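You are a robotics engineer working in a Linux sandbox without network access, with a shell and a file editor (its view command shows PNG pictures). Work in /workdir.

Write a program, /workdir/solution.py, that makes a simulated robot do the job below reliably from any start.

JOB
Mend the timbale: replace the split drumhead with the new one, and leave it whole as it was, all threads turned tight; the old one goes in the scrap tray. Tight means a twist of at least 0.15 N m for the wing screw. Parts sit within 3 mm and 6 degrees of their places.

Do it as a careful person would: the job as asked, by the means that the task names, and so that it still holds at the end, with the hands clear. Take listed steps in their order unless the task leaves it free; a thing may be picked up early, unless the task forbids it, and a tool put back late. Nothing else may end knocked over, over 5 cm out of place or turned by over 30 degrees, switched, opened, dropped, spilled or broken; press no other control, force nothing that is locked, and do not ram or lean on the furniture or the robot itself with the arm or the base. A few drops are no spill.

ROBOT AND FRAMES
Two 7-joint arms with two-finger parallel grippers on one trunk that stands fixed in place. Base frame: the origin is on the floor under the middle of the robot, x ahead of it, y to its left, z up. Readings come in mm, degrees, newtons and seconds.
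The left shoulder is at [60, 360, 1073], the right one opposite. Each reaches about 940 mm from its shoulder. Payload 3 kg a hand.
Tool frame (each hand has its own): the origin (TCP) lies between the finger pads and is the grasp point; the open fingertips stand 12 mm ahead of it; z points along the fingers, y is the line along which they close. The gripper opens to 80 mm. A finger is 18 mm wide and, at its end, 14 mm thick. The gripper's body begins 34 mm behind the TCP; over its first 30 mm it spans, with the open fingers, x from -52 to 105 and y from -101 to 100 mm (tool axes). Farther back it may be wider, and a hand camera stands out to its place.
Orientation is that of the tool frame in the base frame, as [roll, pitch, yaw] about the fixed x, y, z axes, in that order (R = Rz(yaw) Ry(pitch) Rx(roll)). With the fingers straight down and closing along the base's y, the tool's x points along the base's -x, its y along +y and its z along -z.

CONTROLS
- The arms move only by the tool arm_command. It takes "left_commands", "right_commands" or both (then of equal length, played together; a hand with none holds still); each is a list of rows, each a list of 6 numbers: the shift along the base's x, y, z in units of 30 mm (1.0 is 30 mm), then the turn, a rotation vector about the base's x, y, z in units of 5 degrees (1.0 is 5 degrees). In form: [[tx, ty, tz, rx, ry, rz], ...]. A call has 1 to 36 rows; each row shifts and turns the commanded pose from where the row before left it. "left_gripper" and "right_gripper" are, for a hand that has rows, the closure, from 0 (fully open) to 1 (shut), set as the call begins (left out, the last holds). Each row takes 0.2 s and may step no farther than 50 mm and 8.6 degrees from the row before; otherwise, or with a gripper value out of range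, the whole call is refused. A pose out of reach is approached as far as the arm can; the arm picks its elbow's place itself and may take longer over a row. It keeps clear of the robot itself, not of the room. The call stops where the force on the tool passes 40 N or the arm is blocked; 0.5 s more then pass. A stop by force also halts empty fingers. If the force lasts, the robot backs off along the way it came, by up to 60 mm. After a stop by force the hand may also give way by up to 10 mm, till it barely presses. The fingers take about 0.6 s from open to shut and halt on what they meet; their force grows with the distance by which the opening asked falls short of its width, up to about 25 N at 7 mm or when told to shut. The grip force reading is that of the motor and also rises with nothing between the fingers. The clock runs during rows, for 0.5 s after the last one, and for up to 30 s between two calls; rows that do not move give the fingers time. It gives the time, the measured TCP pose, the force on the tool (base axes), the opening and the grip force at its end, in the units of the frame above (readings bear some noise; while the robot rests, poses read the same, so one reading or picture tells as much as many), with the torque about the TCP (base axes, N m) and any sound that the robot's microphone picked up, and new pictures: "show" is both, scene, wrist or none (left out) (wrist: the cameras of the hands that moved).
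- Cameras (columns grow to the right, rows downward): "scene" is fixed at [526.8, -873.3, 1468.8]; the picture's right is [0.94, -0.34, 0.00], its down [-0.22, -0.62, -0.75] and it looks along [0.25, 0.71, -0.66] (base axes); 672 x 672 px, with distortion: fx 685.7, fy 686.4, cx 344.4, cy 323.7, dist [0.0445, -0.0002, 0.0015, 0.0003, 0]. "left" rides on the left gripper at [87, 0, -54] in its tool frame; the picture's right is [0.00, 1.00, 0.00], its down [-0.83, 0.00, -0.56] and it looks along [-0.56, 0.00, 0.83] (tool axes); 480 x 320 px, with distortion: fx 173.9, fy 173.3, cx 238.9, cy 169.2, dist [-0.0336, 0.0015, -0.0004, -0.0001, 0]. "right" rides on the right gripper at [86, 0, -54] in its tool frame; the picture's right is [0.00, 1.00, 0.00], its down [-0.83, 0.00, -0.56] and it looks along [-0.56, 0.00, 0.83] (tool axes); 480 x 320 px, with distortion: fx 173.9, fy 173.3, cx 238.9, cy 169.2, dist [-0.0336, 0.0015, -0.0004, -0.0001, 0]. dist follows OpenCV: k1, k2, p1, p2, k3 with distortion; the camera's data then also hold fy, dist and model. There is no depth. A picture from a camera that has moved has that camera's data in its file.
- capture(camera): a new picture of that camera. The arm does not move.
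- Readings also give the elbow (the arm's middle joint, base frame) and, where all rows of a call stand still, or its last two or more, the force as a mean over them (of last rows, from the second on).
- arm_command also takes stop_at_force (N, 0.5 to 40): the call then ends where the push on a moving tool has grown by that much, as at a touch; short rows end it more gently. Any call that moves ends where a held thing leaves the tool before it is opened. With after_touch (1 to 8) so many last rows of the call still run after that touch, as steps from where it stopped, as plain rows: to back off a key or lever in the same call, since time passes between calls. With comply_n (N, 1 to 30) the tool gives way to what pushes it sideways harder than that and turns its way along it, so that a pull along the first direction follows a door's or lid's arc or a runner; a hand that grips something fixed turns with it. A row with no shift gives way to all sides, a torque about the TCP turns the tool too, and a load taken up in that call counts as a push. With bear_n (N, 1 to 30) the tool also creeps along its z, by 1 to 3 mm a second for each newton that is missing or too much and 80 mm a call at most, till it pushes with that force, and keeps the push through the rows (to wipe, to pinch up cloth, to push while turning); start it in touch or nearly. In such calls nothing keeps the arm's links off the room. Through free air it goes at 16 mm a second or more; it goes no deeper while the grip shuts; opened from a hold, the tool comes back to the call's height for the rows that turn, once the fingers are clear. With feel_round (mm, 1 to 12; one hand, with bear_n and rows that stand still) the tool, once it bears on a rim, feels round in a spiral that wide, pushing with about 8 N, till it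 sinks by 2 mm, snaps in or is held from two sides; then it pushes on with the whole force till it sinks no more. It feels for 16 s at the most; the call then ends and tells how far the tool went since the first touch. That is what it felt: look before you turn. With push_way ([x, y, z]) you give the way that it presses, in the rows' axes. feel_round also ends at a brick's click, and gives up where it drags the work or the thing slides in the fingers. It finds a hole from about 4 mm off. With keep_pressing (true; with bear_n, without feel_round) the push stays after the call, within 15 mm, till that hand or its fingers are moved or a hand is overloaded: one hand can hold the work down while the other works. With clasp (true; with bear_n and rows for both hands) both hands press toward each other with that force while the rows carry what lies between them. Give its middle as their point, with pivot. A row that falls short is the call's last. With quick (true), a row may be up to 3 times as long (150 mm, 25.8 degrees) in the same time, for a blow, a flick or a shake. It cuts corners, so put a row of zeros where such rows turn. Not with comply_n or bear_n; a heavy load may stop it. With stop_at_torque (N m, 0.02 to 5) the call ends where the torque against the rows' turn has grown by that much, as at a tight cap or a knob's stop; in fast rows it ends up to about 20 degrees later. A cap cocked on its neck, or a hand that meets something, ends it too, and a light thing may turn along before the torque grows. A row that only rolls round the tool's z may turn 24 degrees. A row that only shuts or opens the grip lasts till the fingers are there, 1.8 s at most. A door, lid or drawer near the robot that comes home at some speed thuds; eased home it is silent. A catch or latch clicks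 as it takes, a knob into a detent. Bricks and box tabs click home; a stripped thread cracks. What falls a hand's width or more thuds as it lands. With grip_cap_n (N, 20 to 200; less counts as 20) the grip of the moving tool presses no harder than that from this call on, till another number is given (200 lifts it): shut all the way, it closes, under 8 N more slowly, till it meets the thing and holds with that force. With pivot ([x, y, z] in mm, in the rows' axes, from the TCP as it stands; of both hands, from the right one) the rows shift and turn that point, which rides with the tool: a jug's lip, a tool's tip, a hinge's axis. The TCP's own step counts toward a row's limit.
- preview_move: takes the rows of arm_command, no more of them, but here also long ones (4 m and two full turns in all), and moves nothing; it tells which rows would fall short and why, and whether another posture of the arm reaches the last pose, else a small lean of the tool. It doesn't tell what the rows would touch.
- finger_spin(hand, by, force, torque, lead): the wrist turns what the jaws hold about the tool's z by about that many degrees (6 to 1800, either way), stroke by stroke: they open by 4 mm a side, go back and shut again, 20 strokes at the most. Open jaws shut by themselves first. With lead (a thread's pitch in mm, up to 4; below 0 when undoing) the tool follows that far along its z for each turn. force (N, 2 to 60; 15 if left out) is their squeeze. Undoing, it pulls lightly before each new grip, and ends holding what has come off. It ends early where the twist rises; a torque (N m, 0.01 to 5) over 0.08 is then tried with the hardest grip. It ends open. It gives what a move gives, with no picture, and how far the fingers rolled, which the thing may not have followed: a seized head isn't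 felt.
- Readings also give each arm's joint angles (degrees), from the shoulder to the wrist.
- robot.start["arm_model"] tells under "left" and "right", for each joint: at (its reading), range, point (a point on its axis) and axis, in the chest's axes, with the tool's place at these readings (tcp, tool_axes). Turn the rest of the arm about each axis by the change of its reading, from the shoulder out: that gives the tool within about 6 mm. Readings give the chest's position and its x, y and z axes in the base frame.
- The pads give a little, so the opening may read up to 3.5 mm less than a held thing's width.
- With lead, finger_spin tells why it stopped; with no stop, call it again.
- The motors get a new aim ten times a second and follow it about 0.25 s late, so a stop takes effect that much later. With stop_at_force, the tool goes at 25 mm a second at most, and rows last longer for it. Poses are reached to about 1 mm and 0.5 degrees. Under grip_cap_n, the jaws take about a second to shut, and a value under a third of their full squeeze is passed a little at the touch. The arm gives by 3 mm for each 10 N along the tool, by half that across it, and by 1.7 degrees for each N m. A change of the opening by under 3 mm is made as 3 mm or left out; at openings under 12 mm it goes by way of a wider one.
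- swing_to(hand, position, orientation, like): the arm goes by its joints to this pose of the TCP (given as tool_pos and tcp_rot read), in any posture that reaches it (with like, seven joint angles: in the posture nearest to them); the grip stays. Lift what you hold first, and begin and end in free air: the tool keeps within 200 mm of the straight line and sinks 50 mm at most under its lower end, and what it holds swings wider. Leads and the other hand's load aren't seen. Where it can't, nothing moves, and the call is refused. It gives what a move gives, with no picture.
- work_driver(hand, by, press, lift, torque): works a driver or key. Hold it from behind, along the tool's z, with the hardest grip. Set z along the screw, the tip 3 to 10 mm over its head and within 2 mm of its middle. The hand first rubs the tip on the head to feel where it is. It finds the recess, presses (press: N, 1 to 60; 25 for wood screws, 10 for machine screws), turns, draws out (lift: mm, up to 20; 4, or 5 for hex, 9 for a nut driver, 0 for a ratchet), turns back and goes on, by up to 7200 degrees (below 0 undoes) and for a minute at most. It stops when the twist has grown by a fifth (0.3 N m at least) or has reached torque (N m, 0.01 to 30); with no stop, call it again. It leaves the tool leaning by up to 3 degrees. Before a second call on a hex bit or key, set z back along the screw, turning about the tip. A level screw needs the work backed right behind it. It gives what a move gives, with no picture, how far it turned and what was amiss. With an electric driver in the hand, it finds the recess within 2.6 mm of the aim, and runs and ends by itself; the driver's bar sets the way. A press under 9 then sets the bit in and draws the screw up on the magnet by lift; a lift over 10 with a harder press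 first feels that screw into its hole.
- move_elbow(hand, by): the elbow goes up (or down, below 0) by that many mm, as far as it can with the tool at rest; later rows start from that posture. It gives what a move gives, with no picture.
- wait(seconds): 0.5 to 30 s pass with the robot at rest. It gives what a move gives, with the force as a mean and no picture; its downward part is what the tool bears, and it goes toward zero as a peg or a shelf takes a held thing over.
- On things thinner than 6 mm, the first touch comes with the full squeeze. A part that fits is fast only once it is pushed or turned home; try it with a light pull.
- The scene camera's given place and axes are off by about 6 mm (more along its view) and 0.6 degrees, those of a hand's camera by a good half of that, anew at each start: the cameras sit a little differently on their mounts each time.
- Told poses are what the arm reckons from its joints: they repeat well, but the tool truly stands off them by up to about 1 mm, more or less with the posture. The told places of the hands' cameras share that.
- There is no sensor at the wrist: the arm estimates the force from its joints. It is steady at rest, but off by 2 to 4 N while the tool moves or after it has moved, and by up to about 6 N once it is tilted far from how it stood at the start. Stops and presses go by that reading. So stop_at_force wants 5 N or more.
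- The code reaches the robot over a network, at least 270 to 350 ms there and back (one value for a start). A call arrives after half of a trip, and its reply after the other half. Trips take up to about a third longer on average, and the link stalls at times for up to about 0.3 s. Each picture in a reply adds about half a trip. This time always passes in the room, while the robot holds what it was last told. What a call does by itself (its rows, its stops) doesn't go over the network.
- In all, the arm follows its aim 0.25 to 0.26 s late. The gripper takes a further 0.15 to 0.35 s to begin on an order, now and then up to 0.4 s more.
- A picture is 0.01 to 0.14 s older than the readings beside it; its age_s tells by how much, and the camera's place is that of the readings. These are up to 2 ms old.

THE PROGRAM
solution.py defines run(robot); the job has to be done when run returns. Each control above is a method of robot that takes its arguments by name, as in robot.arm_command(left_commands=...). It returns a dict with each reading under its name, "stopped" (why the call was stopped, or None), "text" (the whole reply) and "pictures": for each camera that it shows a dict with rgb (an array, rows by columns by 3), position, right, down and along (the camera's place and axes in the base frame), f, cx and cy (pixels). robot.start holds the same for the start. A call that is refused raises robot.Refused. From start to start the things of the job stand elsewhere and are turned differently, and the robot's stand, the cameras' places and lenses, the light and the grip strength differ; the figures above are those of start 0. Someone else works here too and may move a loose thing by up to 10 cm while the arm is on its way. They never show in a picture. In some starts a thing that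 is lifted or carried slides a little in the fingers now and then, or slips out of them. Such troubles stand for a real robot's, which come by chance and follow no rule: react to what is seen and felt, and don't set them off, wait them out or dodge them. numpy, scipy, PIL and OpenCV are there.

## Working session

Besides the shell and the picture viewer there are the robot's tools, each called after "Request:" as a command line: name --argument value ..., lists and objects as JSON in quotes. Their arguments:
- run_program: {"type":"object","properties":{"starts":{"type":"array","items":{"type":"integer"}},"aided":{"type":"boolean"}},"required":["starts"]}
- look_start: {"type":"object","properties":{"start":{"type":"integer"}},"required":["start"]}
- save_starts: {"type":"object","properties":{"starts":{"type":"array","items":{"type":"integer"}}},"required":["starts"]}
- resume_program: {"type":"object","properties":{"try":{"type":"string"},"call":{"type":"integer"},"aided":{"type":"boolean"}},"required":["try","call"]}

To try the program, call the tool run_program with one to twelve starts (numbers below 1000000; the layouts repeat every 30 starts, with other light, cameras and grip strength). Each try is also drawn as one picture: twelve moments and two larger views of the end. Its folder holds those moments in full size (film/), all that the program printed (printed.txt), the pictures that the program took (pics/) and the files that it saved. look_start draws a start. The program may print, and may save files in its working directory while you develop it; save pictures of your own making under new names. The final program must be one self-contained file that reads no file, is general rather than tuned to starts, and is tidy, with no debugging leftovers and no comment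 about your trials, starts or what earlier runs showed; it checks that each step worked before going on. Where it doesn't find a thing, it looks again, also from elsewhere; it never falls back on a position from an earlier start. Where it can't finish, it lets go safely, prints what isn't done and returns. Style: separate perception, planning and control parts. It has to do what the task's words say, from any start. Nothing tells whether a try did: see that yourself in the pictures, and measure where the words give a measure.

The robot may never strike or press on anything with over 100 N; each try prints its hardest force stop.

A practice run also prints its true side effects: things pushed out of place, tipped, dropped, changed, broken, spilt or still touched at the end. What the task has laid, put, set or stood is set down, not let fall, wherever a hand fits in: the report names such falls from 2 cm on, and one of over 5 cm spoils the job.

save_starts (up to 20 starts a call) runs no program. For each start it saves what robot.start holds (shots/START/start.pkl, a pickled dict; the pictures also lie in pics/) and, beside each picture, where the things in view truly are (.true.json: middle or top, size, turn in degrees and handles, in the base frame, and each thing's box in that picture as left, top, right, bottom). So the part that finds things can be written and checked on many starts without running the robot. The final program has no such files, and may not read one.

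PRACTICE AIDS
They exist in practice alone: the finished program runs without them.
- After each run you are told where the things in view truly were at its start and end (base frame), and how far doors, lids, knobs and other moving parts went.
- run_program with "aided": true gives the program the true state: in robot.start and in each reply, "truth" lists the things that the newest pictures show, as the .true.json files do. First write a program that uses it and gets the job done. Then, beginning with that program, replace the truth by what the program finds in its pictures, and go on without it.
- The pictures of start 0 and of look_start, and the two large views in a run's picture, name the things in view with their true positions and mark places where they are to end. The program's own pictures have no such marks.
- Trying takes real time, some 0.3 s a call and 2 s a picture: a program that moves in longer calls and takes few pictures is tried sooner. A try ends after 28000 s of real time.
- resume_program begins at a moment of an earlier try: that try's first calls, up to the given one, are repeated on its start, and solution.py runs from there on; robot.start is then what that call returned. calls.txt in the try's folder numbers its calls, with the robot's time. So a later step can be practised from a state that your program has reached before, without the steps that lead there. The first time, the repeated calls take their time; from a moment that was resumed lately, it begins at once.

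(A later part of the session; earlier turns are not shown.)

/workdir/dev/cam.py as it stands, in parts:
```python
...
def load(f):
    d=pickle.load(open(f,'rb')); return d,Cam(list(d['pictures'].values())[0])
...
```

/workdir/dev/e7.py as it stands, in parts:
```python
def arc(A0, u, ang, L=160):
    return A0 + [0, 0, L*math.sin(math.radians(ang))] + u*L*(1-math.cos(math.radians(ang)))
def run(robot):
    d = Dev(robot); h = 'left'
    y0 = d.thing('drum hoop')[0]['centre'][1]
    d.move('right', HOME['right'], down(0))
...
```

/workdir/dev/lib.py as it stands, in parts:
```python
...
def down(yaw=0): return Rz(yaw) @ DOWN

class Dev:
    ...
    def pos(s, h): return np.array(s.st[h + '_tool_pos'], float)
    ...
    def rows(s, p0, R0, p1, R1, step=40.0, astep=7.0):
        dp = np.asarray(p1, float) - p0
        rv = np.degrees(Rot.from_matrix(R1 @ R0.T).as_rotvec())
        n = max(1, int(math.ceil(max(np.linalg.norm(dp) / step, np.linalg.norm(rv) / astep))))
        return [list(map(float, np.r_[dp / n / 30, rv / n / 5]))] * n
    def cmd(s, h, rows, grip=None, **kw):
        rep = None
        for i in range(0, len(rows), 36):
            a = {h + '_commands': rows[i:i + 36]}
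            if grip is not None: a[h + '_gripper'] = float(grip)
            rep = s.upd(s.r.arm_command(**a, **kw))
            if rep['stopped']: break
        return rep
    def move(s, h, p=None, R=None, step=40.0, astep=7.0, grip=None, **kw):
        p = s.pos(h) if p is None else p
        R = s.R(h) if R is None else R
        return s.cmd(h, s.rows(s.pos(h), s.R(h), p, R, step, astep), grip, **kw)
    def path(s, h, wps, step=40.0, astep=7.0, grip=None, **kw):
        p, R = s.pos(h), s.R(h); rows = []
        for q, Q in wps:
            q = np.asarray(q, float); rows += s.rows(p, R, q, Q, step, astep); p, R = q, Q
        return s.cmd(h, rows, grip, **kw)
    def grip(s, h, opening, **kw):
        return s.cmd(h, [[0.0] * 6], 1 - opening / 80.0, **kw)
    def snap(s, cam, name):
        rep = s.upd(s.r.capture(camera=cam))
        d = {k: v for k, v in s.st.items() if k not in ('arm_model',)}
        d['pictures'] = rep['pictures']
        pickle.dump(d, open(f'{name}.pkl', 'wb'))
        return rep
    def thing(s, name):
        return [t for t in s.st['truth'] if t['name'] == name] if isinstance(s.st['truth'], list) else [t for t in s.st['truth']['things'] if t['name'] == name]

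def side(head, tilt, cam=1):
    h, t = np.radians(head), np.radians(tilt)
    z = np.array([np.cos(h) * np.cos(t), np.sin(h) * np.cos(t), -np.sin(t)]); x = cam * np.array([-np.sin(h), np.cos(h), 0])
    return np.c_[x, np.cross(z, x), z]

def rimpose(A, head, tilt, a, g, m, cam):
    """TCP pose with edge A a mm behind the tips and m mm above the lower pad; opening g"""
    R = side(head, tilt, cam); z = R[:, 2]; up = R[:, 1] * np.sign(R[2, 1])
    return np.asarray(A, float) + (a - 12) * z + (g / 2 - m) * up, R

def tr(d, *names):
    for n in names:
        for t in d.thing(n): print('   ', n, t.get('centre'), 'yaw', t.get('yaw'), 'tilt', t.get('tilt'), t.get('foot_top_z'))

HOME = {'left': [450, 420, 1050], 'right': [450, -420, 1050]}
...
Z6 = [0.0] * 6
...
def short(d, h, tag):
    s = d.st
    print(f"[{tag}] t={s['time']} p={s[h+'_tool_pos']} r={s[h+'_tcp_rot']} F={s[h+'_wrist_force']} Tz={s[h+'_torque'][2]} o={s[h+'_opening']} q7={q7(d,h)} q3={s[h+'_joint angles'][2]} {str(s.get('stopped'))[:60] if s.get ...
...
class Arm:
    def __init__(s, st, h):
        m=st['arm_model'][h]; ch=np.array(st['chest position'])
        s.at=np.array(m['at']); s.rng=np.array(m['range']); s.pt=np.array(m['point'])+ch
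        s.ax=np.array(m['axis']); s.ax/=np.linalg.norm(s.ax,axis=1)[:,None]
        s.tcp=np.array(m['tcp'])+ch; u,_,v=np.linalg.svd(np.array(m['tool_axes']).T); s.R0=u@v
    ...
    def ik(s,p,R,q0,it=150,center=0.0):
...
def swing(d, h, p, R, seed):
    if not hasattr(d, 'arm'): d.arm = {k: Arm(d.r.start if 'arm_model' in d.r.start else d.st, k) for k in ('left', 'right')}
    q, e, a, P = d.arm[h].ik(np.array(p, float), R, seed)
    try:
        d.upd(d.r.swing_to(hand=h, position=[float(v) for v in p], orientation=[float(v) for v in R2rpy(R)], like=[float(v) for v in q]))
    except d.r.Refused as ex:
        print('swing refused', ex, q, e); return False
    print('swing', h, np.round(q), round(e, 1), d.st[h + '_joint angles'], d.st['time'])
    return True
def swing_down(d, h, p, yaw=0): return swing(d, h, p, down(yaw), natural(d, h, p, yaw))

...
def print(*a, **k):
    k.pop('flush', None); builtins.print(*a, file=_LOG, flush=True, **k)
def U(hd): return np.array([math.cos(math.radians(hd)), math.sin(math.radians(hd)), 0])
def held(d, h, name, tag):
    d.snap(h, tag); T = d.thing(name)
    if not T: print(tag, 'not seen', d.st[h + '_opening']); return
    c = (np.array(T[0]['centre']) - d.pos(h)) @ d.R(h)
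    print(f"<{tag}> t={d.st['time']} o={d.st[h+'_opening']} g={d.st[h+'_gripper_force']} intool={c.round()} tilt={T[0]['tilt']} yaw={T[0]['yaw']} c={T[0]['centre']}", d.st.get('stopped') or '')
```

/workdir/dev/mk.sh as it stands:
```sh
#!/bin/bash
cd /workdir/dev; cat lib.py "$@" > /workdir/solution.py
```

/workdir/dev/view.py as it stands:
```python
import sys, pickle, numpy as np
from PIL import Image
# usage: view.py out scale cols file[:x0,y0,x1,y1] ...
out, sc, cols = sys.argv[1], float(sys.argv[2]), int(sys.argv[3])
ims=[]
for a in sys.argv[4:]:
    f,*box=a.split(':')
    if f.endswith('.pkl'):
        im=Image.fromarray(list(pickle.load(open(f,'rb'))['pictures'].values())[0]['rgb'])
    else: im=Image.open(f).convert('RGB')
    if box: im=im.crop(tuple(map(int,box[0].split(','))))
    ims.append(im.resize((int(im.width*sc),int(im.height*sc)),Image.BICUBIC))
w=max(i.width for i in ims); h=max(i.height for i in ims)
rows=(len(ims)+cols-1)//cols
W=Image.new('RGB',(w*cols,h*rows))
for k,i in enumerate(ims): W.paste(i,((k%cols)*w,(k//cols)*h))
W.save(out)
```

```bash
cd /workdir; cat runs/010_start15/log.txt | cut -c1-200; for s in 13 5; do echo == $s; cat runs/010_start$s/log.txt | cut -c1-200 | head -12; done
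```

```text
swing left [  6.  -1.   0. 119.   0.  63.   6.] 0.0 [6.3, -0.9, 0.1, 118.3, 0.0, 62.9, 6.2] 4.1
swing left [-16.  53.   0.  70.  65.  81. -32.] 0.0 [-15.7, 53.0, -0.1, 69.8, 65.1, 80.7, -32.0] 8.0
<pre0> t=9.5 o=80.0 g=0.1 intool=[  0.  -8. 112.] tilt=0 yaw=-90.0 c=[825.0, 290.0, 784.0] 
[in] t=13.0 p=[812.1, 360.5, 814.5] r=[-116.0, 0.0, -170.1] F=[4.2, 2.0, 0.8] Tz=-0.58 o=80.0 q7=-36.6 q3=2.3 
<up0> t=15.1 o=80.0 g=0.0 intool=[ 1. 16. 88.] tilt=6 yaw=-90.0 c=[825.0, 288.0, 792.0] 
<shut0> t=17.5 o=6.1 g=32.2 intool=[ 1. -4. 93.] tilt=17 yaw=-91.0 c=[827.0, 278.0, 810.0] 
<lift0> t=20.2 o=6.1 g=32.0 intool=[ 1. -3. 92.] tilt=14 yaw=-91.0 c=[826.0, 277.0, 883.0] 
<far00> t=24.3 o=6.1 g=32.1 intool=[ 1. -4. 91.] tilt=15 yaw=-96.0 c=[716.0, -18.0, 969.0] 
<back00> t=37.9 o=6.1 g=32.1 intool=[ 0. -3. 93.] tilt=15 yaw=-91.0 c=[827.0, 276.0, 903.0] 
<far01> t=41.9 o=6.1 g=32.0 intool=[ 1. -3. 93.] tilt=15 yaw=-96.0 c=[717.0, -20.0, 968.0] 
<back01> t=54.8 o=6.1 g=31.6 intool=[ 0. -2. 94.] tilt=15 yaw=-91.0 c=[826.0, 277.0, 902.0] 
<open0> t=61.0 o=80.0 g=0.3 intool=[ 1. 16. 92.] tilt=6 yaw=-91.0 c=[825.0, 285.0, 793.0] 
<pre1> t=67.0 o=79.8 g=0.1 intool=[  1. -11. 117.] tilt=0 yaw=-91.0 c=[825.0, 283.0, 784.0] 
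[in] t=70.5 p=[813.6, 346.7, 811.3] r=[-116.1, 0.0, -170.2] F=[3.8, 3.0, -1.3] Tz=-0.64 o=79.8 q7=-36.6 q3=2.3 
<up1> t=72.5 o=79.8 g=0.3 intool=[-0. 15. 81.] tilt=5 yaw=-91.0 c=[826.0, 280.0, 792.0] 
<shut1> t=75.0 o=10.3 g=32.1 intool=[ 1. -2. 85.] tilt=17 yaw=-92.0 c=[826.0, 271.0, 808.0] 
<lift1> t=78.0 o=10.2 g=32.3 intool=[ 1.  0. 85.] tilt=16 yaw=-92.0 c=[825.0, 270.0, 879.0] 
<far10> t=82.1 o=10.2 g=32.3 intool=[ 2.  1. 84.] tilt=16 yaw=-97.0 c=[715.0, -11.0, 968.0] 
<back10> t=94.9 o=10.0 g=31.9 intool=[ 1.  1. 85.] tilt=17 yaw=-92.0 c=[826.0, 270.0, 898.0] 
<far11> t=99.1 o=10.0 g=32.4 intool=[ 1.  1. 85.] tilt=17 yaw=-97.0 c=[716.0, -11.0, 967.0] 
<back11> t=112.0 o=10.0 g=32.0 intool=[ 2.  3. 85.] tilt=17 yaw=-92.0 c=[825.0, 270.0, 898.0] 
<open1> t=118.2 o=80.0 g=0.0 intool=[ 1. 16. 84.] tilt=6 yaw=-92.0 c=[825.0, 276.0, 792.0] 
<pre2> t=123.2 o=80.0 g=0.1 intool=[  1. -12. 108.] tilt=0 yaw=-92.0 c=[825.0, 276.0, 784.0] 
[in] t=126.7 p=[813.1, 347.2, 814.5] r=[-115.8, -0.1, -169.9] F=[5.0, 1.6, 1.8] Tz=-0.58 o=80.0 q7=-36.7 q3=1.8 
<up2> t=128.8 o=80.0 g=0.1 intool=[ 0. 16. 88.] tilt=5 yaw=-92.0 c=[825.0, 274.0, 792.0] 
<shut2> t=131.0 o=6.1 g=31.8 intool=[ 1. -3. 93.] tilt=18 yaw=-92.0 c=[826.0, 264.0, 808.0] 
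<lift2> t=134.1 o=6.1 g=32.2 intool=[ 1. -3. 93.] tilt=15 yaw=-93.0 c=[826.0, 263.0, 884.0] 
<far20> t=138.3 o=6.1 g=31.9 intool=[ 0. -3. 93.] tilt=15 yaw=-97.0 c=[719.0, -20.0, 968.0] 
<back20> t=151.1 o=6.1 g=32.1 intool=[ 0. -3. 92.] tilt=15 yaw=-92.0 c=[826.0, 263.0, 903.0] 
<far21> t=155.1 o=6.1 g=32.5 intool=[ 1. -2. 93.] tilt=15 yaw=-97.0 c=[718.0, -20.0, 968.0] 
<back21> t=168.0 o=6.1 g=32.0 intool=[ 1. -2. 92.] tilt=15 yaw=-93.0 c=[825.0, 263.0, 904.0] 
<open2> t=173.8 o=80.0 g=0.0 intool=[ 0. 23. 98.] tilt=0 yaw=-93.0 c=[826.0, 267.0, 784.0] 
<pre3> t=179.2 o=80.0 g=0.2 intool=[  1. -12. 118.] tilt=0 yaw=-93.0 c=[826.0, 267.0, 784.0] 
[in] t=182.7 p=[812.9, 343.7, 811.4] r=[-116.7, 0.0, -169.9] F=[4.5, 1.1, 0.9] Tz=-0.58 o=80.0 q7=-36.9 q3=1.8 stopped in row 5 (left hand): the force on the tool changed 
<up3> t=185.3 o=80.0 g=0.1 intool=[-0. 24. 97.] tilt=4 yaw=-93.0 c=[828.0, 251.0, 780.0] 
<shut3> t=187.7 o=0.0 g=25.3 intool=[ 0. 23. 96.] tilt=4 yaw=-93.0 c=[828.0, 251.0, 780.0] 
<lift3> t=190.7 o=0.0 g=25.7 intool=[ -0.  95. 114.] tilt=4 yaw=-93.0 c=[828.0, 251.0, 780.0] 
<far30> t=194.5 o=0.0 g=25.3 intool=[-134.  247. -111.] tilt=4 yaw=-93.0 c=[828.0, 251.0, 780.0] 
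<back30> t=207.2 o=0.0 g=24.8 intool=[  0. 115. 119.] tilt=4 yaw=-93.0 c=[828.0, 251.0, 780.0] 
LOST
    new drumhead [828.0, 251.0, 780.0] yaw -93.0 tilt 4 [768.0, 792.0]
== 13
swing left [  6.  -1.  -0. 119.   0.  63.   6.] 0.0 [5.5, -1.2, 0.9, 118.6, 0.1, 62.5, 6.3] 3.1
swing left [-16.  53.   0.  70.  65.  81. -32.] 0.0 [-15.6, 53.2, -0.2, 69.5, 65.0, 81.0, -32.2] 6.2
<pre0> t=7.8 o=80.1 g=0.1 intool=[  1.  -8. 112.] tilt=0 yaw=-90.0 c=[825.0, 290.0, 784.0] 
[in] t=11.2 p=[812.6, 360.3, 813.9] r=[-116.2, -0.1, -169.9] F=[-0.5, -0.4, 1.5] Tz=0.15 o=80.1 q7=-36.5 q3=2.2 
<up0> t=13.4 o=80.1 g=0.1 intool=[ 0. 16. 92.] tilt=5 yaw=-90.0 c=[825.0, 285.0, 791.0] 
<shut0> t=15.6 o=0.0 g=21.4 intool=[  8.  20. 103.] tilt=0 yaw=-85.0 c=[819.0, 274.0, 784.0] 
<lift0> t=18.3 o=0.0 g=21.6 intool=[  9.  92. 121.] tilt=0 yaw=-85.0 c=[819.0, 274.0, 784.0] 
<far00> t=22.4 o=0.0 g=21.9 intool=[-127.  248. -135.] tilt=0 yaw=-85.0 c=[819.0, 274.0, 784.0] 
<back00> t=35.2 o=0.0 g=21.9 intool=[  7. 113. 125.] tilt=0 yaw=-85.0 c=[819.0, 274.0, 784.0] 
LOST
    new drumhead [819.0, 274.0, 784.0] yaw -85.0 tilt 0 [779.0, 790.0]
== 5
swing left [  6.  -1.   0. 118.   0.  63.   6.] 0.0 [3.4, -1.1, 2.9, 118.4, 0.1, 62.7, 6.2] 3.4
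swing left [-19.  57.  -1.  63.  63.  86. -31.] 0.0 [-19.6, 57.2, -0.6, 62.5, 63.1, 85.6, -30.9] 6.6
<pre0> t=8.2 o=80.1 g=0.1 intool=[ -0.  -8. 112.] tilt=0 yaw=-90.0 c=[825.0, 340.0, 784.0] 
[in] t=11.7 p=[813.4, 411.0, 814.7] r=[-116.0, 0.0, -169.6] F=[-0.8, 0.8, -0.9] Tz=-0.37 o=80.1 q7=-35.2 q3=1.8 
<up0> t=13.8 o=80.1 g=0.1 intool=[-0. 16. 90.] tilt=5 yaw=-90.0 c=[825.0, 337.0, 791.0] 
<shut0> t=16.0 o=6.0 g=37.8 intool=[ 1. -3. 94.] tilt=17 yaw=-90.0 c=[826.0, 327.0, 808.0] 
<lift0> t=18.8 o=6.0 g=38.1 intool=[-0. -4. 95.] tilt=13 yaw=-91.0 c=[827.0, 325.0, 884.0] 
<far00> t=22.9 o=6.0 g=37.7 intool=[ 1. -4. 96.] tilt=14 yaw=-95.0 c=[718.0, 27.0, 968.0] 
<back00> t=35.8 o=6.0 g=38.2 intool=[ 0. -2. 94.] tilt=14 yaw=-90.0 c=[827.0, 325.0, 902.0] 
<far01> t=39.9 o=6.0 g=38.6 intool=[ 0. -3. 95.] tilt=14 yaw=-95.0 c=[718.0, 29.0, 968.0] 
<back01> t=52.8 o=6.0 g=38.4 intool=[-0. -2. 95.] tilt=15 yaw=-91.0 c=[827.0, 325.0, 901.0] 
<open0> t=58.7 o=79.5 g=0.0 intool=[ 2. 23. 98.] tilt=0 yaw=-89.0 c=[825.0, 331.0, 784.0] 
```

```bash
cd /workdir; r=runs/010_start15; s=runs/010_start13; python3 dev/view.py /tmp/a.png 4 3 $r/up0.pkl:270,190,390,290 $r/shut0.pkl:180,190,300,290 $r/shut1.pkl:180,190,300,290 $s/up0.pkl:270,190,390,290 runs/010_start5/lift0.pkl:180,190,300,290 $r/up1.pkl:270,190,390,290; for s in 1 2 6 8 9 14 16 17 18; do echo "== $s"; python3 - <<E
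import re
o=[]
for l in open('runs/010_start$s/log.txt'):
    m=re.match(r'<(\w+)> .*o=([\d.]+) g=([\d.]+) intool=\[(.*?)\] tilt=(\d+)',l)
    if m and m.group(1)[:2] in('up','sh','ba'): o.append(f"{m.group(1)}:{m.group(2)}/{','.join(x.rstrip('.') for x in m.group(4).split()[1:])}")
print(' '.join(o))
E
done
```

```text
== 1
up0:80.0/16,89 shut0:6.2/-3,93 back00:6.2/-2,93 back01:6.2/-2,93 up1:80.0/16,81 shut1:10.1/-2,85 back10:9.9/1,85 back11:9.9/3,84 up2:79.8/16,89 shut2:6.2/-3,93 back20:6.2/-2,93 back21:6.2/-2,93
== 2
up0:80.0/16,90 shut0:6.0/-3,95 back00:6.0/-3,95 back01:6.0/-1,95 up1:80.0/16,84 shut1:10.2/-1,88 back10:8.5/56,58 back11:8.4/59,60
== 6
up0:79.9/16,90 shut0:6.2/-3,94 back00:6.2/-3,93 back01:6.2/-2,93 up1:79.9/16,82 shut1:10.3/-2,86 back10:9.8/5,87 back11:9.8/6,87 up2:79.7/22,97 shut2:0.0/22,97 back20:0.0/113,120
== 8
up0:80.1/16,88 shut0:6.2/-4,93 back00:6.2/-2,92 back01:6.2/-1,92 up1:80.1/16,79 shut1:10.4/-1,83 back10:10.1/5,83 back11:10.1/6,84 up2:80.1/17,89 shut2:6.2/-2,93 back20:6.2/-1,94 back21:6.2/-0,94 up3:80.1/7,94 shut3:0.0/7,95 back30:0.0/115,117
== 9
up0:79.9/16,89 shut0:6.2/-3,93 back00:6.2/-2,93 back01:6.2/-2,93 up1:79.9/16,82 shut1:10.3/-2,87 back10:8.9/78,10 back11:7.3/79,4
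== 14
up0:80.0/16,90 shut0:0.0/19,103 back00:0.0/112,125
== 16
up0:79.9/17,88 shut0:6.1/-3,93 back00:6.1/2,94 back01:6.1/2,94 up1:79.9/16,82 shut1:10.4/-2,87 back10:10.1/4,86 back11:10.1/4,86 up2:79.9/16,91 shut2:0.0/23,107 back20:0.0/115,130
== 17
up0:79.9/16,91 shut0:0.0/19,102 back00:0.0/112,124
== 18
up0:80.0/16,90 shut0:6.1/-3,93 back00:6.1/-2,92 back01:6.1/-1,93 up1:80.0/16,82 shut1:10.2/-2,85 back10:9.9/4,85 back11:9.9/4,85 up2:80.0/16,91 shut2:0.0/22,107 back20:0.0/114,128
```

View /tmp/a.png

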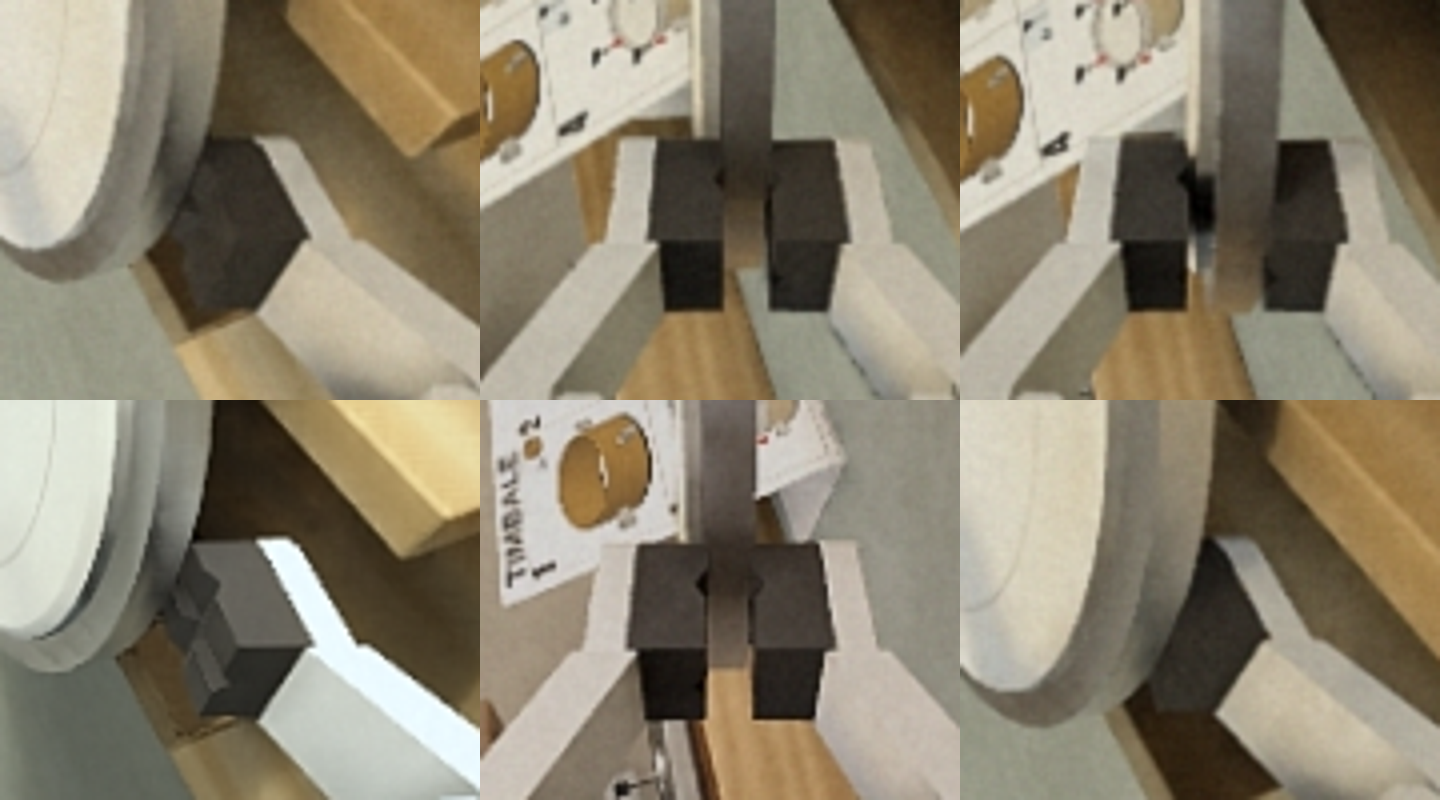

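```bash
cd /workdir; for s in 2 9 16; do echo == $s; grep -E '^<(shut|lift|far|back)' runs/010_start$s/log.txt | cut -c1-90 | head -12; done; grep -l "" runs/007_start3/*.txt; grep -n "" runs/007_start3/printed.txt | cut -c1-170 | tail -30
```

```text
== 2
<shut0> t=17.3 o=6.0 g=35.0 intool=[ 2. -3. 95.] tilt=17 yaw=-89.0 c=[825.0, 176.0, 808.0]
<lift0> t=20.3 o=6.0 g=35.0 intool=[ 2. -3. 95.] tilt=14 yaw=-89.0 c=[825.0, 175.0, 882.0]
<far00> t=24.5 o=6.0 g=35.0 intool=[ 2. -2. 95.] tilt=15 yaw=-94.0 c=[716.0, -122.0, 968.0
<back00> t=37.3 o=6.0 g=34.9 intool=[ 2. -3. 95.] tilt=14 yaw=-89.0 c=[824.0, 174.0, 902.0
<far01> t=41.3 o=6.0 g=35.3 intool=[ 2. -2. 95.] tilt=15 yaw=-94.0 c=[717.0, -121.0, 967.0
<back01> t=54.2 o=6.0 g=35.1 intool=[ 2. -1. 95.] tilt=15 yaw=-89.0 c=[825.0, 175.0, 902.0
<shut1> t=73.3 o=10.2 g=34.9 intool=[ 1. -1. 88.] tilt=17 yaw=-87.0 c=[823.0, 162.0, 806.0
<lift1> t=77.1 o=7.7 g=35.0 intool=[ 1. 15. 88.] tilt=27 yaw=-87.0 c=[823.0, 167.0, 864.0]
<far10> t=80.8 o=8.7 g=34.6 intool=[-14.  57.  57.] tilt=60 yaw=-72.0 c=[752.0, -9.0, 923.
<back10> t=93.0 o=8.5 g=35.3 intool=[-13.  56.  58.] tilt=60 yaw=-74.0 c=[828.0, 207.0, 85
<far11> t=97.0 o=11.9 g=35.0 intool=[-26.  72.  28.] tilt=88 yaw=0.0 c=[739.0, -34.0, 916.
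<back11> t=109.9 o=8.4 g=34.6 intool=[-4. 59. 60.] tilt=63 yaw=-87.0 c=[820.0, 204.0, 850.
== 9
<shut0> t=15.8 o=6.2 g=38.3 intool=[ 1. -3. 93.] tilt=17 yaw=-91.0 c=[826.0, 378.0, 808.0]
<lift0> t=18.8 o=6.2 g=38.1 intool=[ 1. -4. 92.] tilt=14 yaw=-91.0 c=[826.0, 376.0, 884.0]
<far00> t=22.8 o=6.2 g=38.5 intool=[ 1. -3. 92.] tilt=14 yaw=-96.0 c=[717.0, 81.0, 969.0] 
<back00> t=35.5 o=6.2 g=38.3 intool=[ 1. -2. 93.] tilt=14 yaw=-91.0 c=[826.0, 376.0, 903.0
<far01> t=39.4 o=6.2 g=38.3 intool=[ 0. -2. 93.] tilt=15 yaw=-96.0 c=[717.0, 81.0, 968.0] 
<back01> t=52.1 o=6.2 g=38.1 intool=[ 1. -2. 93.] tilt=15 yaw=-91.0 c=[826.0, 376.0, 902.0
<shut1> t=71.0 o=10.3 g=38.0 intool=[ 2. -2. 87.] tilt=16 yaw=-92.0 c=[827.0, 369.0, 807.0
<lift1> t=74.0 o=8.1 g=38.3 intool=[ 6. 39. 81.] tilt=45 yaw=-100.0 c=[820.0, 384.0, 843.0
<far10> t=77.9 o=7.0 g=37.8 intool=[-1. 80. 15.] tilt=101 yaw=141.0 c=[710.0, 177.0, 909.0
<back10> t=90.7 o=8.9 g=37.7 intool=[14. 78. 10.] tilt=105 yaw=163.0 c=[800.0, 452.0, 860.
<far11> t=94.6 o=7.0 g=37.8 intool=[ 1. 81.  9.] tilt=107 yaw=130.0 c=[707.0, 189.0, 893.0
<back11> t=107.2 o=7.3 g=37.9 intool=[ 1. 79.  4.] tilt=110 yaw=134.0 c=[809.0, 469.0, 843
== 16
<shut0> t=15.4 o=6.1 g=31.6 intool=[-0. -3. 93.] tilt=17 yaw=-91.0 c=[827.0, 228.0, 808.0]
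<lift0> t=18.3 o=6.1 g=31.6 intool=[ 0. -2. 92.] tilt=15 yaw=-91.0 c=[826.0, 228.0, 883.0]
<far00> t=22.2 o=6.1 g=32.5 intool=[-0.  1. 95.] tilt=17 yaw=-95.0 c=[719.0, -71.0, 965.0]
<back00> t=34.9 o=6.1 g=31.9 intool=[ 0.  2. 94.] tilt=17 yaw=-90.0 c=[826.0, 227.0, 899.0
<far01> t=38.9 o=6.1 g=32.3 intool=[-0.  2. 95.] tilt=17 yaw=-95.0 c=[718.0, -71.0, 963.0]
<back01> t=51.6 o=6.1 g=32.1 intool=[-0.  2. 94.] tilt=17 yaw=-90.0 c=[827.0, 227.0, 898.0
<shut1> t=70.5 o=10.4 g=31.9 intool=[ 1. -2. 87.] tilt=17 yaw=-86.0 c=[822.0, 214.0, 807.0
<lift1> t=73.3 o=10.1 g=32.1 intool=[-0.  3. 87.] tilt=17 yaw=-86.0 c=[824.0, 214.0, 877.0
<far10> t=77.2 o=10.1 g=32.0 intool=[ 0.  3. 87.] tilt=17 yaw=-91.0 c=[718.0, -63.0, 965.0
<back10> t=90.0 o=10.1 g=31.8 intool=[ 0.  4. 86.] tilt=18 yaw=-86.0 c=[823.0, 215.0, 895.
<far11> t=94.0 o=10.1 g=32.0 intool=[ 1.  4. 87.] tilt=18 yaw=-91.0 c=[717.0, -63.0, 964.0
<back11> t=106.7 o=10.1 g=31.9 intool=[-0.  4. 86.] tilt=18 yaw=-86.0 c=[824.0, 215.0, 895
runs/007_start3/calls.txt
runs/007_start3/printed.txt
54:    wing screw [594.0, -30.0, 839.0] yaw 40.0 tilt 0 [802.0, 877.0]
55:[down] t=921.2 left p=[648.0, 100.5, 874.9] rot=[-179.9, 0.2, 120.5] F=[0.3, 1.0, -1.2] T=[-0.13, -0.02, 0.35] open=5.3 g=40.0 q=[14.4, 30.7, 10.1, 106.3, -7.2, 43.5, 
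56:[home] t=927.5 left p=[449.6, 420.2, 1050.3] rot=[-179.9, 0.4, -179.9] F=[0.8, -1.7, -0.4] T=[0.2, 0.01, 0.24] open=30.0 g=0.0 q=[-0.3, -26.2, -8.2, 148.3, -4.2, 57.3,
57:    wing screw [723.0, -84.0, 839.0] yaw 18.0 tilt 0 [801.0, 876.0]
58:    wing screw [777.0, 45.0, 839.0] yaw -103.0 tilt 0 [802.0, 877.0]
59:    wing screw [649.0, 99.0, 839.0] yaw -60.0 tilt 0 [801.0, 876.0]
60:    wing screw [594.0, -30.0, 839.0] yaw 40.0 tilt 0 [802.0, 877.0]
61:    drum hoop [686.0, 7.0, 843.0] yaw -113.0 tilt 0 [832.0, 853.0]
62:[at hoop] t=936.9 left p=[686.2, 88.0, 854.2] rot=[-180.0, 0.1, -179.7] F=[0.3, -1.1, -1.3] T=[0.13, 0.0, 0.44] open=24.3 g=0.0 q=[17.6, 38.7, 6.7, 95.5, -5.9, 46.0, 2
63:[shut] t=938.8 left p=[687.0, 88.6, 854.0] rot=[-180.0, 0.1, -179.2] F=[1.8, 0.8, -0.8] T=[0.09, 0.07, 0.61] open=2.7 g=40.0 q=[17.7, 38.7, 6.6, 95.5, -5.8, 46.0, 27.7
64:    drum hoop [686.0, 7.0, 843.0] yaw -113.0 tilt 0 [832.0, 853.0]
65:[up] t=944.8 left p=[684.5, 87.7, 877.3] rot=[179.2, 0.1, -179.7] F=[0.9, -2.2, -12.8] T=[0.53, 0.09, 0.17] open=3.4 g=40.5 q=[18.0, 36.3, 6.6, 95.7, -6.2, 48.5, 27.8]
66:    drum hoop [682.0, 7.0, 855.0] yaw -115.0 tilt 8 [831.0, 878.0]
67:    wing screw [717.0, -83.0, 837.0] yaw 16.0 tilt 7 [798.0, 875.0]
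68:    wing screw [775.0, 43.0, 856.0] yaw -104.0 tilt 8 [817.0, 896.0]
69:    wing screw [648.0, 101.0, 857.0] yaw -61.0 tilt 7 [818.0, 896.0]
70:    wing screw [590.0, -25.0, 842.0] yaw 38.0 tilt 7 [803.0, 881.0]
71:[up] t=950.2 left p=[686.3, 87.8, 925.4] rot=[-179.8, -0.1, -179.7] F=[0.2, -0.9, -0.7] T=[0.0, 0.02, 0.24] open=0.0 g=29.4 q=[17.1, 32.4, 7.4, 94.6, -4.7, 53.3, 26.5]
72:    drum hoop [691.0, 57.0, 843.0] yaw -117.0 tilt 0 [832.0, 853.0]
73:    wing screw [721.0, -39.0, 839.0] yaw 14.0 tilt 0 [801.0, 876.0]
74:    wing screw [785.0, 88.0, 839.0] yaw -98.0 tilt 43 [801.0, 878.0]
75:    wing screw [660.0, 150.0, 839.0] yaw -63.0 tilt 0 [801.0, 876.0]
76:    wing screw [597.0, 25.0, 839.0] yaw 36.0 tilt 0 [802.0, 877.0]
77:    drum hoop [691.0, 57.0, 843.0] yaw -117.0 tilt 0 [832.0, 853.0]
78:    wing screw [721.0, -39.0, 839.0] yaw 14.0 tilt 0 [801.0, 876.0]
79:    wing screw [785.0, 88.0, 839.0] yaw -98.0 tilt 43 [801.0, 878.0]
80:    wing screw [660.0, 150.0, 839.0] yaw -63.0 tilt 0 [801.0, 876.0]
81:    wing screw [597.0, 25.0, 839.0] yaw 36.0 tilt 0 [802.0, 877.0]
82:    split drumhead [691.0, 57.0, 835.0] yaw -116.0 tilt 0 [830.0, 841.0]
83:    timbale shell [691.0, 56.0, 794.0] yaw -117.0 tilt 0 [749.0, 839.0]
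```

```bash
cd /workdir; cat > dev/k3.py <<'E'
import sys; sys.path.insert(0,'dev')
from lib import *
st=pickle.load(open('shots/0/start.pkl','rb'))
A={h:Arm(st,h) for h in ('left','right')}
def one(h,p,R,q0):
    a=A[h]; q,e,ang,P=a.ik(p,R,q0,it=80,center=0.3)
    m=np.minimum(q-a.rng[:,0],a.rng[:,1]-q).min()
    return (round(m),q.round().astype(int).tolist(),P[3].round().astype(int).tolist(),round(e,1))
for y0 in (-130,70):
  for hd in (90,70):
    for t in (15,):
        p,R=rimpose(np.array([710,y0,830.])-84*U(hd),hd,t,6,80,2,1)
        print('old',y0,hd,t,p.round(),one('right',p,R,[13,60,-2,80,-68,60,30]))
  for hd in (70,45):
    for t in (25,45):
        p,R=rimpose(np.array([820,y0-325,800.])-84*U(hd),hd,t,6,80,2,1)
        print('tray',y0,hd,t,p.round(),one('right',p,R,[13,60,-2,80,-68,60,30]))
  for hd in (-90,-75):
    for t in (15,):
        p,R=rimpose(np.array([710,y0,830.])-84*U(hd),hd,t,6,80,2,-1)
        print('new',y0,hd,t,p.round(),one('left',p,R,[-13,60,2,80,68,60,-30]))
E
python3 dev/k3.py; sed -n 175,195p runs/008_start0/calls.txt | cut -c1-150
```

```text
old -130 90 15 [ 710. -210.  868.] (47, [-29, 52, 32, 95, 57, 65, -44], [337, -461, 1213], np.float64(0.0))
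old -130 70 15 [ 683. -205.  868.] (51, [-42, 48, 47, 114, 77, 41, -58], [305, -496, 1242], np.float64(0.0))
tray -130 70 25 [ 795. -524.  837.] (33, [-36, 66, 19, 63, 50, 73, -32], [333, -530, 1130], np.float64(0.0))
tray -130 70 45 [ 799. -513.  831.] (40, [-32, 59, 18, 70, 35, 59, -23], [337, -505, 1167], np.float64(0.0))
tray -130 45 25 [ 768. -507.  837.] (45, [-50, 54, 36, 95, 67, 37, -42], [288, -553, 1206], np.float64(0.0))
tray -130 45 45 [ 777. -498.  831.] (49, [-40, 50, 30, 95, 45, 28, -16], [306, -513, 1223], np.float64(0.0))
new -130 -90 15 [710. -50. 868.] (42, [0, 57, 29, 83, 74, 50, -43], [364, 318, 1184], np.float64(0.0))
new -130 -75 15 [689. -53. 868.] (45, [-5, 54, 38, 94, 95, 34, -59], [356, 332, 1209], np.float64(0.0))
old 70 90 15 [710. -10. 868.] (43, [-10, 56, 35, 89, 67, 50, -43], [364, -367, 1192], np.float64(0.0))
old 70 70 15 [683.  -5. 868.] (12, [-36, 87, 77, 108, 42, -2, -43], [362, -483, 1072], np.float64(0.0))
tray 70 70 25 [ 795. -324.  837.] (42, [-30, 57, 29, 86, 57, 50, -37], [343, -477, 1186], np.float64(0.0))
tray 70 70 45 [ 799. -313.  831.] (46, [-23, 53, 26, 87, 39, 40, -18], [347, -443, 1206], np.float64(0.0))
tray 70 45 25 [ 768. -307.  837.] (19, [-58, 80, 68, 111, 16, -5, -13], [291, -590, 1095], np.float64(0.0))
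tray 70 45 45 [ 777. -298.  831.] (39, [-32, 52, 42, 104, 42, 6, -7], [331, -466, 1221], np.float64(0.0))
new 70 -90 15 [710. 150. 868.] (49, [-17, 50, 25, 95, 67, 64, -47], [346, 412, 1221], np.float64(0.0))
new 70 -75 15 [689. 147. 868.] (54, [-25, 45, 36, 109, 83, 48, -57], [325, 432, 1250], np.float64(0.0))
175 582.9 s arm_command
176 583.3 s capture
177 584.5 s arm_command
178 588.3 s arm_command
179 588.7 s capture
180 593.1 s arm_command
181 597.1 s arm_command
182 599.0 s wait
183 600.5 s arm_command
184 604.0 s arm_command
185 605.9 s wait
186 606.3 s capture
187 609.8 s arm_command
188 611.6 s wait
189 612.1 s capture
190 612.6 s capture
```

```bash
cd /workdir; python3 - <<'E'
import pickle
st=pickle.load(open('shots/0/start.pkl','rb'))
s=open('dev/lib.py').read()
s=s.replace("d.arm = {k: Arm(d.r.start if 'arm_model' in d.r.start else d.st, k) for k in ('left', 'right')}","d.arm = {k: Arm(d.r.start if 'arm_model' in d.r.start else AM, k) for k in ('left', 'right')}")
s+="\nAM = "+repr({'arm_model':st['arm_model'],'chest position':st['chest position']})+"\n"
s+='''
def arc(A0, u, ang, L=160):
    return A0 + [0, 0, L*math.sin(math.radians(ang))] + u*L*(1-math.cos(math.radians(ang)))
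SIDE_SEED = [-13, 58, 20, 85, 68, 60, -40]
'''
open('dev/lib.py','w').write(s)
E
cat > dev/e8.py <<'E'
def run(robot):
    d = Dev(robot)
    d.snap('left', 'a'); tr(d, 'drum hoop', 'split drumhead')
    y0 = d.thing('split drumhead')[0]['centre'][1]; y0 = min((-130, -80, -30, 20, 70), key=lambda v: abs(v - y0))
    P = np.array([650, y0 + 285 + 81, 800.])
    d.path('left', [(d.pos('left') + [0, 0, 20], down(0)), (P + [0, 0, 143], down(0)), (P + [0, 0, 30], down(0))], step=20)
    held(d, 'left', 'drum hoop', 'over'); tr(d, 'wing screw')
    d.move('left', P + [0, 0, -1], down(0), step=3, stop_at_force=6); short(d, 'left', 'down')
    held(d, 'left', 'drum hoop', 'downp')
    d.grip('left', 24); d.move('left', P + [0, 0, 60], down(0), step=10)
    d.move('left', [660, y0 + 285, 910], down(0), grip=0); d.snap('left', 'parked'); tr(d, 'drum hoop', 'wing screw')
    d.move('left', [690, y0, 945], down(0)); d.snap('left', 'bare'); tr(d, 'split drumhead', 'timbale shell')
    d.move('left', [520, 400, 1050], down(0))
    # old head
    h = 'right'; hd = 88; u = U(hd)
    N = np.array(d.thing('split drumhead')[0]['centre'])
    A = np.array([N[0], N[1], 830.0]) - 84*u
    p, R = rimpose(A - [0, 0, 3], hd, 15, 6, 80, 0, 1)
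    swing(d, h, p - 50*u + [0, 0, 90], R, SIDE_SEED)
    d.move(h, p - 20*u, R, grip=0); held(d, h, 'split drumhead', 'opre')
    d.move(h, p, R, step=4, stop_at_force=6); short(d, h, 'in')
    p1, R1 = rimpose(A + [0, 0, 10], hd, 15, 6, 80, 0, 1)
    d.move(h, p1, R1, step=4); held(d, h, 'split drumhead', 'oup')
    d.grip(h, 0); held(d, h, 'split drumhead', 'oshut')
    d.move(h, p1 + 4*u + [0, 0, 50], R1, step=8); held(d, h, 'split drumhead', 'olift')
    C = np.array([820, y0 - 325, 753.]); hd = 45; u = U(hd); b = 30
    F = C + 88*u; A = F - 168*math.cos(math.radians(b))*u + [0, 0, 168*math.sin(math.radians(b))]
    p, R = rimpose(A, hd, b, 4, 7, 0, 1)
    d.path(h, [(p + [0, 0, 90], side(hd, 20, 1)), (p + [0, 0, 20], R)], step=25, astep=4); held(d, h, 'split drumhead', 'oabove')
    d.move(h, p + [0, 0, 1], R, step=4, stop_at_force=6); held(d, h, 'split drumhead', 'otouch')
    A2 = C - 84*u + [0, 0, 25]
    p2, R2 = rimpose(A2, hd, 35, 4, 80, 0, 1)
    d.cmd(h, [Z6]*3 + d.rows(d.pos(h), d.R(h), p2, R2, 6, 2), grip=0); held(d, h, 'split drumhead', 'olow'); short(d, h, 'low')
    d.move(h, p2 - 20*R2[:, 2], R2, step=5); d.move(h, p2 - 40*u + [0, 0, 100], R2); held(d, h, 'split drumhead', 'odone')
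    swing_down(d, h, [690, y0, 960], 0); d.snap(h, 'shell'); tr(d, 'timbale shell')
    S = np.array(d.thing('timbale shell')[0]['centre'])
    d.move(h, HOME[h], down(0))
    # new head
    h = 'left'; hd = -85; u = U(hd); d.snap('scene', 's'); 
    N = np.array([825, y0 + 320, 784.]); a = 7.5
    A = np.array([N[0], N[1], 779.0]) - 84*u
    p, R = rimpose(A - [0, 0, 2], hd, 33, a, 80, 0, -1)
    swing(d, h, p - 30*u + [0, 0, 110], R, SIDE_SEED)
    d.move(h, p - 25*u + [0, 0, 2], R, grip=0.0); held(d, h, 'new drumhead', 'npre')
    d.move(h, p, R, step=6, stop_at_force=8); short(d, h, 'in')
    up = [rimpose(A + [0, 0, 3], hd, 33, a, 80, 0, -1), rimpose(arc(A, u, 6) - 4*u, hd, 18, a, 80, 0, -1)]
    d.path(h, up, step=5, astep=4); held(d, h, 'new drumhead', 'nup')
    d.grip(h, 0); held(d, h, 'new drumhead', 'nshut')
    d.move(h, d.pos(h) + [0, 0, 100], side(hd, 14, -1), step=15); held(d, h, 'new drumhead', 'nlift')
    depth = 96 - ((np.array(d.thing('new drumhead')[0]['centre']) - d.pos(h)) @ d.R(h))[2]; print('depth', depth)
    hd = -90; u = U(hd); b = 14; cb, sb = math.cos(math.radians(b)), math.sin(math.radians(b))
    z = u*cb - [0, 0, sb]; n = u*sb + [0, 0, cb]
    M = np.array([S[0], S[1], 839 + 68*sb/cb]) + 8*u
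    A = M - 84*z - 9*n
    p, R = rimpose(A, hd, b, depth, 7, 0, -1)
    d.path(h, [(p + [0, 0, 60], R), (p + [0, 0, 15], R)], step=25, astep=4); held(d, h, 'new drumhead', 'nabove')
    d.move(h, p + [0, 0, 1], R, step=3, stop_at_force=6); held(d, h, 'new drumhead', 'nhook')
    d.grip(h, 40); held(d, h, 'new drumhead', 'nopen')
    A2 = np.array([S[0], S[1], 838]) - 86*u
    p2, R2 = rimpose(A2, hd, 20, depth, 40, 0, -1)
    d.move(h, p2, R2, step=3, astep=2); held(d, h, 'new drumhead', 'nlow'); short(d, h, 'low')
    d.path(h, [(p2 - 3*u - [0, 0, 6], R2), (p2 - 25*u - [0, 0, 6], R2)], step=3); held(d, h, 'new drumhead', 'ndone')
    d.move(h, p2 - 40*u + [0, 0, 100], R2)
    swing_down(d, h, [690, y0, 960], 0); d.snap(h, 'seated'); tr(d, 'timbale shell', 'new drumhead')
E
dev/mk.sh e8.py
```

```text
(no output)
```

Request:
resume_program --try "runs/008_start0" --call 190 --aided true

```text
start 0: the program ran to its end; ended at 712 s after 58 calls; force stops 0; side effects: none; picture: runs/011_start0/film.png
truly, at the start (base frame, mm): new drumhead middle [825.0, 190.0, 784.0], turned -90.0 degrees; drum hoop middle [710.0, -130.0, 843.0], turned -90.0 degrees; wing screw middle [780.0, -200.0, 834.0], turned -90.0 degrees; wing screw middle [780.0, -60.0, 834.0], turned -90.0 degrees; wing screw middle [640.0, -60.0, 835.0], turned -90.0 degrees; wing screw middle [640.0, -200.0, 835.0], turned -90.0 degrees; split drumhead middle [710.0, -130.0, 836.0], turned -90.0 degrees; scrap tray top [820.0, -455.0, 753.0], turned -90.0 degrees; timbale shell middle [710.0, -130.0, 794.0], turned -90.0 degrees
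truly, at the end (base frame, mm): new drumhead middle [710.0, -132.0, 839.0], turned -95.0 degrees; drum hoop middle [645.0, 171.0, 787.0], turned -85.0 degrees; wing screw middle [720.0, 108.0, 786.0], turned -3.0 degrees; wing screw middle [707.0, 247.0, 782.0], turned -19.0 degrees; wing screw middle [568.0, 234.0, 777.0], turned -30.0 degrees; wing screw middle [580.0, 95.0, 781.0], turned -42.0 degrees; split drumhead middle [827.0, -447.0, 758.0], turned -134.0 degrees; scrap tray top [820.0, -455.0, 753.0], turned -90.0 degrees; timbale shell middle [711.0, -129.0, 794.0], turned -91.0 degrees; drum board middle [760.0, -130.0, 759.0], turned -90.0 degrees; scrap tray middle [820.0, -455.0, 760.0], turned -90.0 degrees
```

```bash
cd /workdir; r=runs/011_start0; cut -c1-150 $r/log.txt; python3 dev/view.py /tmp/a.png 1 3 $r/over.pkl $r/downp.pkl $r/parked.pkl $r/opre.pkl $r/oup.pkl $r/otouch.pkl $r/olow.pkl $r/shell.pkl $r/nhook.pkl $r/nlow.pkl $r/ndone.pkl $r/seated.pkl
```

```text
    drum hoop [714.0, -130.0, 911.0] yaw -89.0 tilt 6 [889.0, 932.0]
    split drumhead [713.0, -129.0, 835.0] yaw -91.0 tilt 0 [830.0, 841.0]
<over> t=618.8 o=3.2 g=24.5 intool=[ -1. -81.  14.] tilt=5 yaw=-89.0 c=[652.0, 155.0, 816.0] 
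    wing screw [722.0, 87.0, 811.0] yaw -14.0 tilt 5 [773.0, 850.0]
    wing screw [720.0, 226.0, 816.0] yaw -21.0 tilt 5 [777.0, 855.0]
    wing screw [580.0, 224.0, 804.0] yaw -33.0 tilt 5 [766.0, 843.0]
    wing screw [583.0, 83.0, 800.0] yaw -46.0 tilt 5 [762.0, 838.0]
[down] t=622.7 p=[649.7, 235.8, 803.2] r=[-179.7, -0.2, -180.0] F=[-0.1, 1.9, -0.9] Tz=0.04 o=3.2 q7=13.2 q3=2.7 stopped in row 11 (left hand): the fo
<downp> t=622.7 o=3.2 g=24.7 intool=[ -0. -82.  12.] tilt=5 yaw=-89.0 c=[650.0, 154.0, 792.0] 
    drum hoop [651.0, 154.0, 790.0] yaw -89.0 tilt 0 [779.0, 801.0]
    wing screw [721.0, 86.0, 787.0] yaw -14.0 tilt 3 [748.0, 825.0]
    wing screw [719.0, 226.0, 786.0] yaw -21.0 tilt 4 [748.0, 825.0]
    wing screw [579.0, 223.0, 781.0] yaw -33.0 tilt 0 [744.0, 819.0]
    wing screw [582.0, 82.0, 781.0] yaw -46.0 tilt 0 [744.0, 819.0]
    split drumhead [713.0, -129.0, 835.0] yaw -91.0 tilt 0 [830.0, 841.0]
    timbale shell [711.0, -129.0, 794.0] yaw -91.0 tilt 0 [749.0, 839.0]
swing right [-25.  38.  21.  99.  66.  75. -42.] 0.0 [-24.9, 37.8, 20.9, 99.0, 65.5, 75.2, -41.8] 641.4
<opre> t=642.9 o=79.6 g=0.0 intool=[ -0.  -5. 104.] tilt=0 yaw=-91.0 c=[713.0, -129.0, 835.0] 
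[in] t=645.6 p=[710.0, -209.5, 865.6] r=[104.7, 0.0, 177.6] F=[-1.8, -0.7, 0.5] Tz=-0.42 o=79.6 q7=-48.1 q3=21.8 
<oup> t=647.4 o=79.6 g=0.2 intool=[  1. -18.  88.] tilt=4 yaw=-91.0 c=[712.0, -128.0, 840.0] 
<oshut> t=649.6 o=6.0 g=24.6 intool=[-0. -0. 90.] tilt=17 yaw=-91.0 c=[713.0, -121.0, 856.0] 
<olift> t=652.5 o=6.0 g=24.5 intool=[ 0. -1. 91.] tilt=17 yaw=-91.0 c=[713.0, -117.0, 907.0] 
<oabove> t=657.3 o=6.0 g=24.5 intool=[-1. -1. 91.] tilt=32 yaw=-134.0 c=[831.0, -444.0, 817.0] 
<otouch> t=659.9 o=6.0 g=25.0 intool=[ 1.  0. 91.] tilt=31 yaw=-134.0 c=[831.0, -443.0, 801.0] 
<olow> t=664.1 o=80.0 g=0.0 intool=[ 1. -2. 97.] tilt=0 yaw=-134.0 c=[827.0, -447.0, 758.0] 
[low] t=664.1 p=[772.3, -503.0, 815.3] r=[125.0, -0.1, 135.0] F=[-1.8, 0.7, 1.6] Tz=-0.64 o=80.0 q7=-38.3 q3=10.0 
<odone> t=667.9 o=80.0 g=0.0 intool=[  1. -61. 187.] tilt=0 yaw=-134.0 c=[827.0, -447.0, 758.0] 
swing right [20. 27. -0. 97. -0. 56. 20.] 0.0 [20.8, 27.5, -0.9, 96.9, 0.2, 55.6, 19.9] 671.3
    timbale shell [711.0, -129.0, 794.0] yaw -91.0 tilt 0 [749.0, 839.0]
swing left [-13.  52.  12.  71.  52.  70. -26.] 0.0 [-14.1, 52.3, 12.9, 71.0, 51.2, 69.0, -25.5] 679.1
<npre> t=680.5 o=80.0 g=0.2 intool=[  0. -23.  94.] tilt=0 yaw=-90.0 c=[825.0, 190.0, 784.0] 
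[in] t=683.1 p=[819.6, 255.3, 813.4] r=[-122.8, -0.2, -175.0] F=[-1.0, 1.1, -1.9] Tz=0.09 o=80.0 q7=-29.4 q3=14.1 
<nup> t=685.2 o=80.0 g=0.1 intool=[ 1. 15. 90.] tilt=5 yaw=-90.0 c=[825.0, 188.0, 792.0] 
<nshut> t=687.8 o=6.4 g=25.1 intool=[ 0. -4. 93.] tilt=18 yaw=-90.0 c=[826.0, 179.0, 808.0] 
<nlift> t=690.5 o=6.4 g=25.2 intool=[ 0. -3. 93.] tilt=13 yaw=-90.0 c=[826.0, 177.0, 916.0] 
depth 2.7388732054200915
<nabove> t=695.2 o=6.4 g=25.0 intool=[ 1. -3. 93.] tilt=13 yaw=-96.0 c=[709.0, -136.0, 869.0] 
<nhook> t=697.3 o=6.4 g=24.7 intool=[-0. -3. 93.] tilt=14 yaw=-96.0 c=[710.0, -136.0, 865.0] 
<nopen> t=699.4 o=40.4 g=0.2 intool=[-0. 11. 95.] tilt=12 yaw=-96.0 c=[710.0, -134.0, 851.0] 
<nlow> t=702.7 o=40.4 g=0.0 intool=[  1. -11.  92.] tilt=3 yaw=-95.0 c=[710.0, -132.0, 839.0] 
[low] t=702.7 p=[711.3, -41.5, 859.3] r=[-109.5, -0.1, -180.0] F=[-1.0, -0.5, -2.1] Tz=0.13 o=40.4 q7=-39.5 q3=29.6 
<ndone> t=706.3 o=40.4 g=0.0 intool=[  2. -26. 115.] tilt=3 yaw=-95.0 c=[710.0, -132.0, 839.0] 
swing left [38. 62. -0. 38.  0. 80. 38.] 0.0 [39.6, 62.1, -4.6, 37.3, 3.8, 80.6, 36.9] 711.1
    timbale shell [711.0, -129.0, 794.0] yaw -91.0 tilt 0 [749.0, 839.0]
    new drumhead [710.0, -132.0, 839.0] yaw -95.0 tilt 3 [828.0, 850.0]
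```

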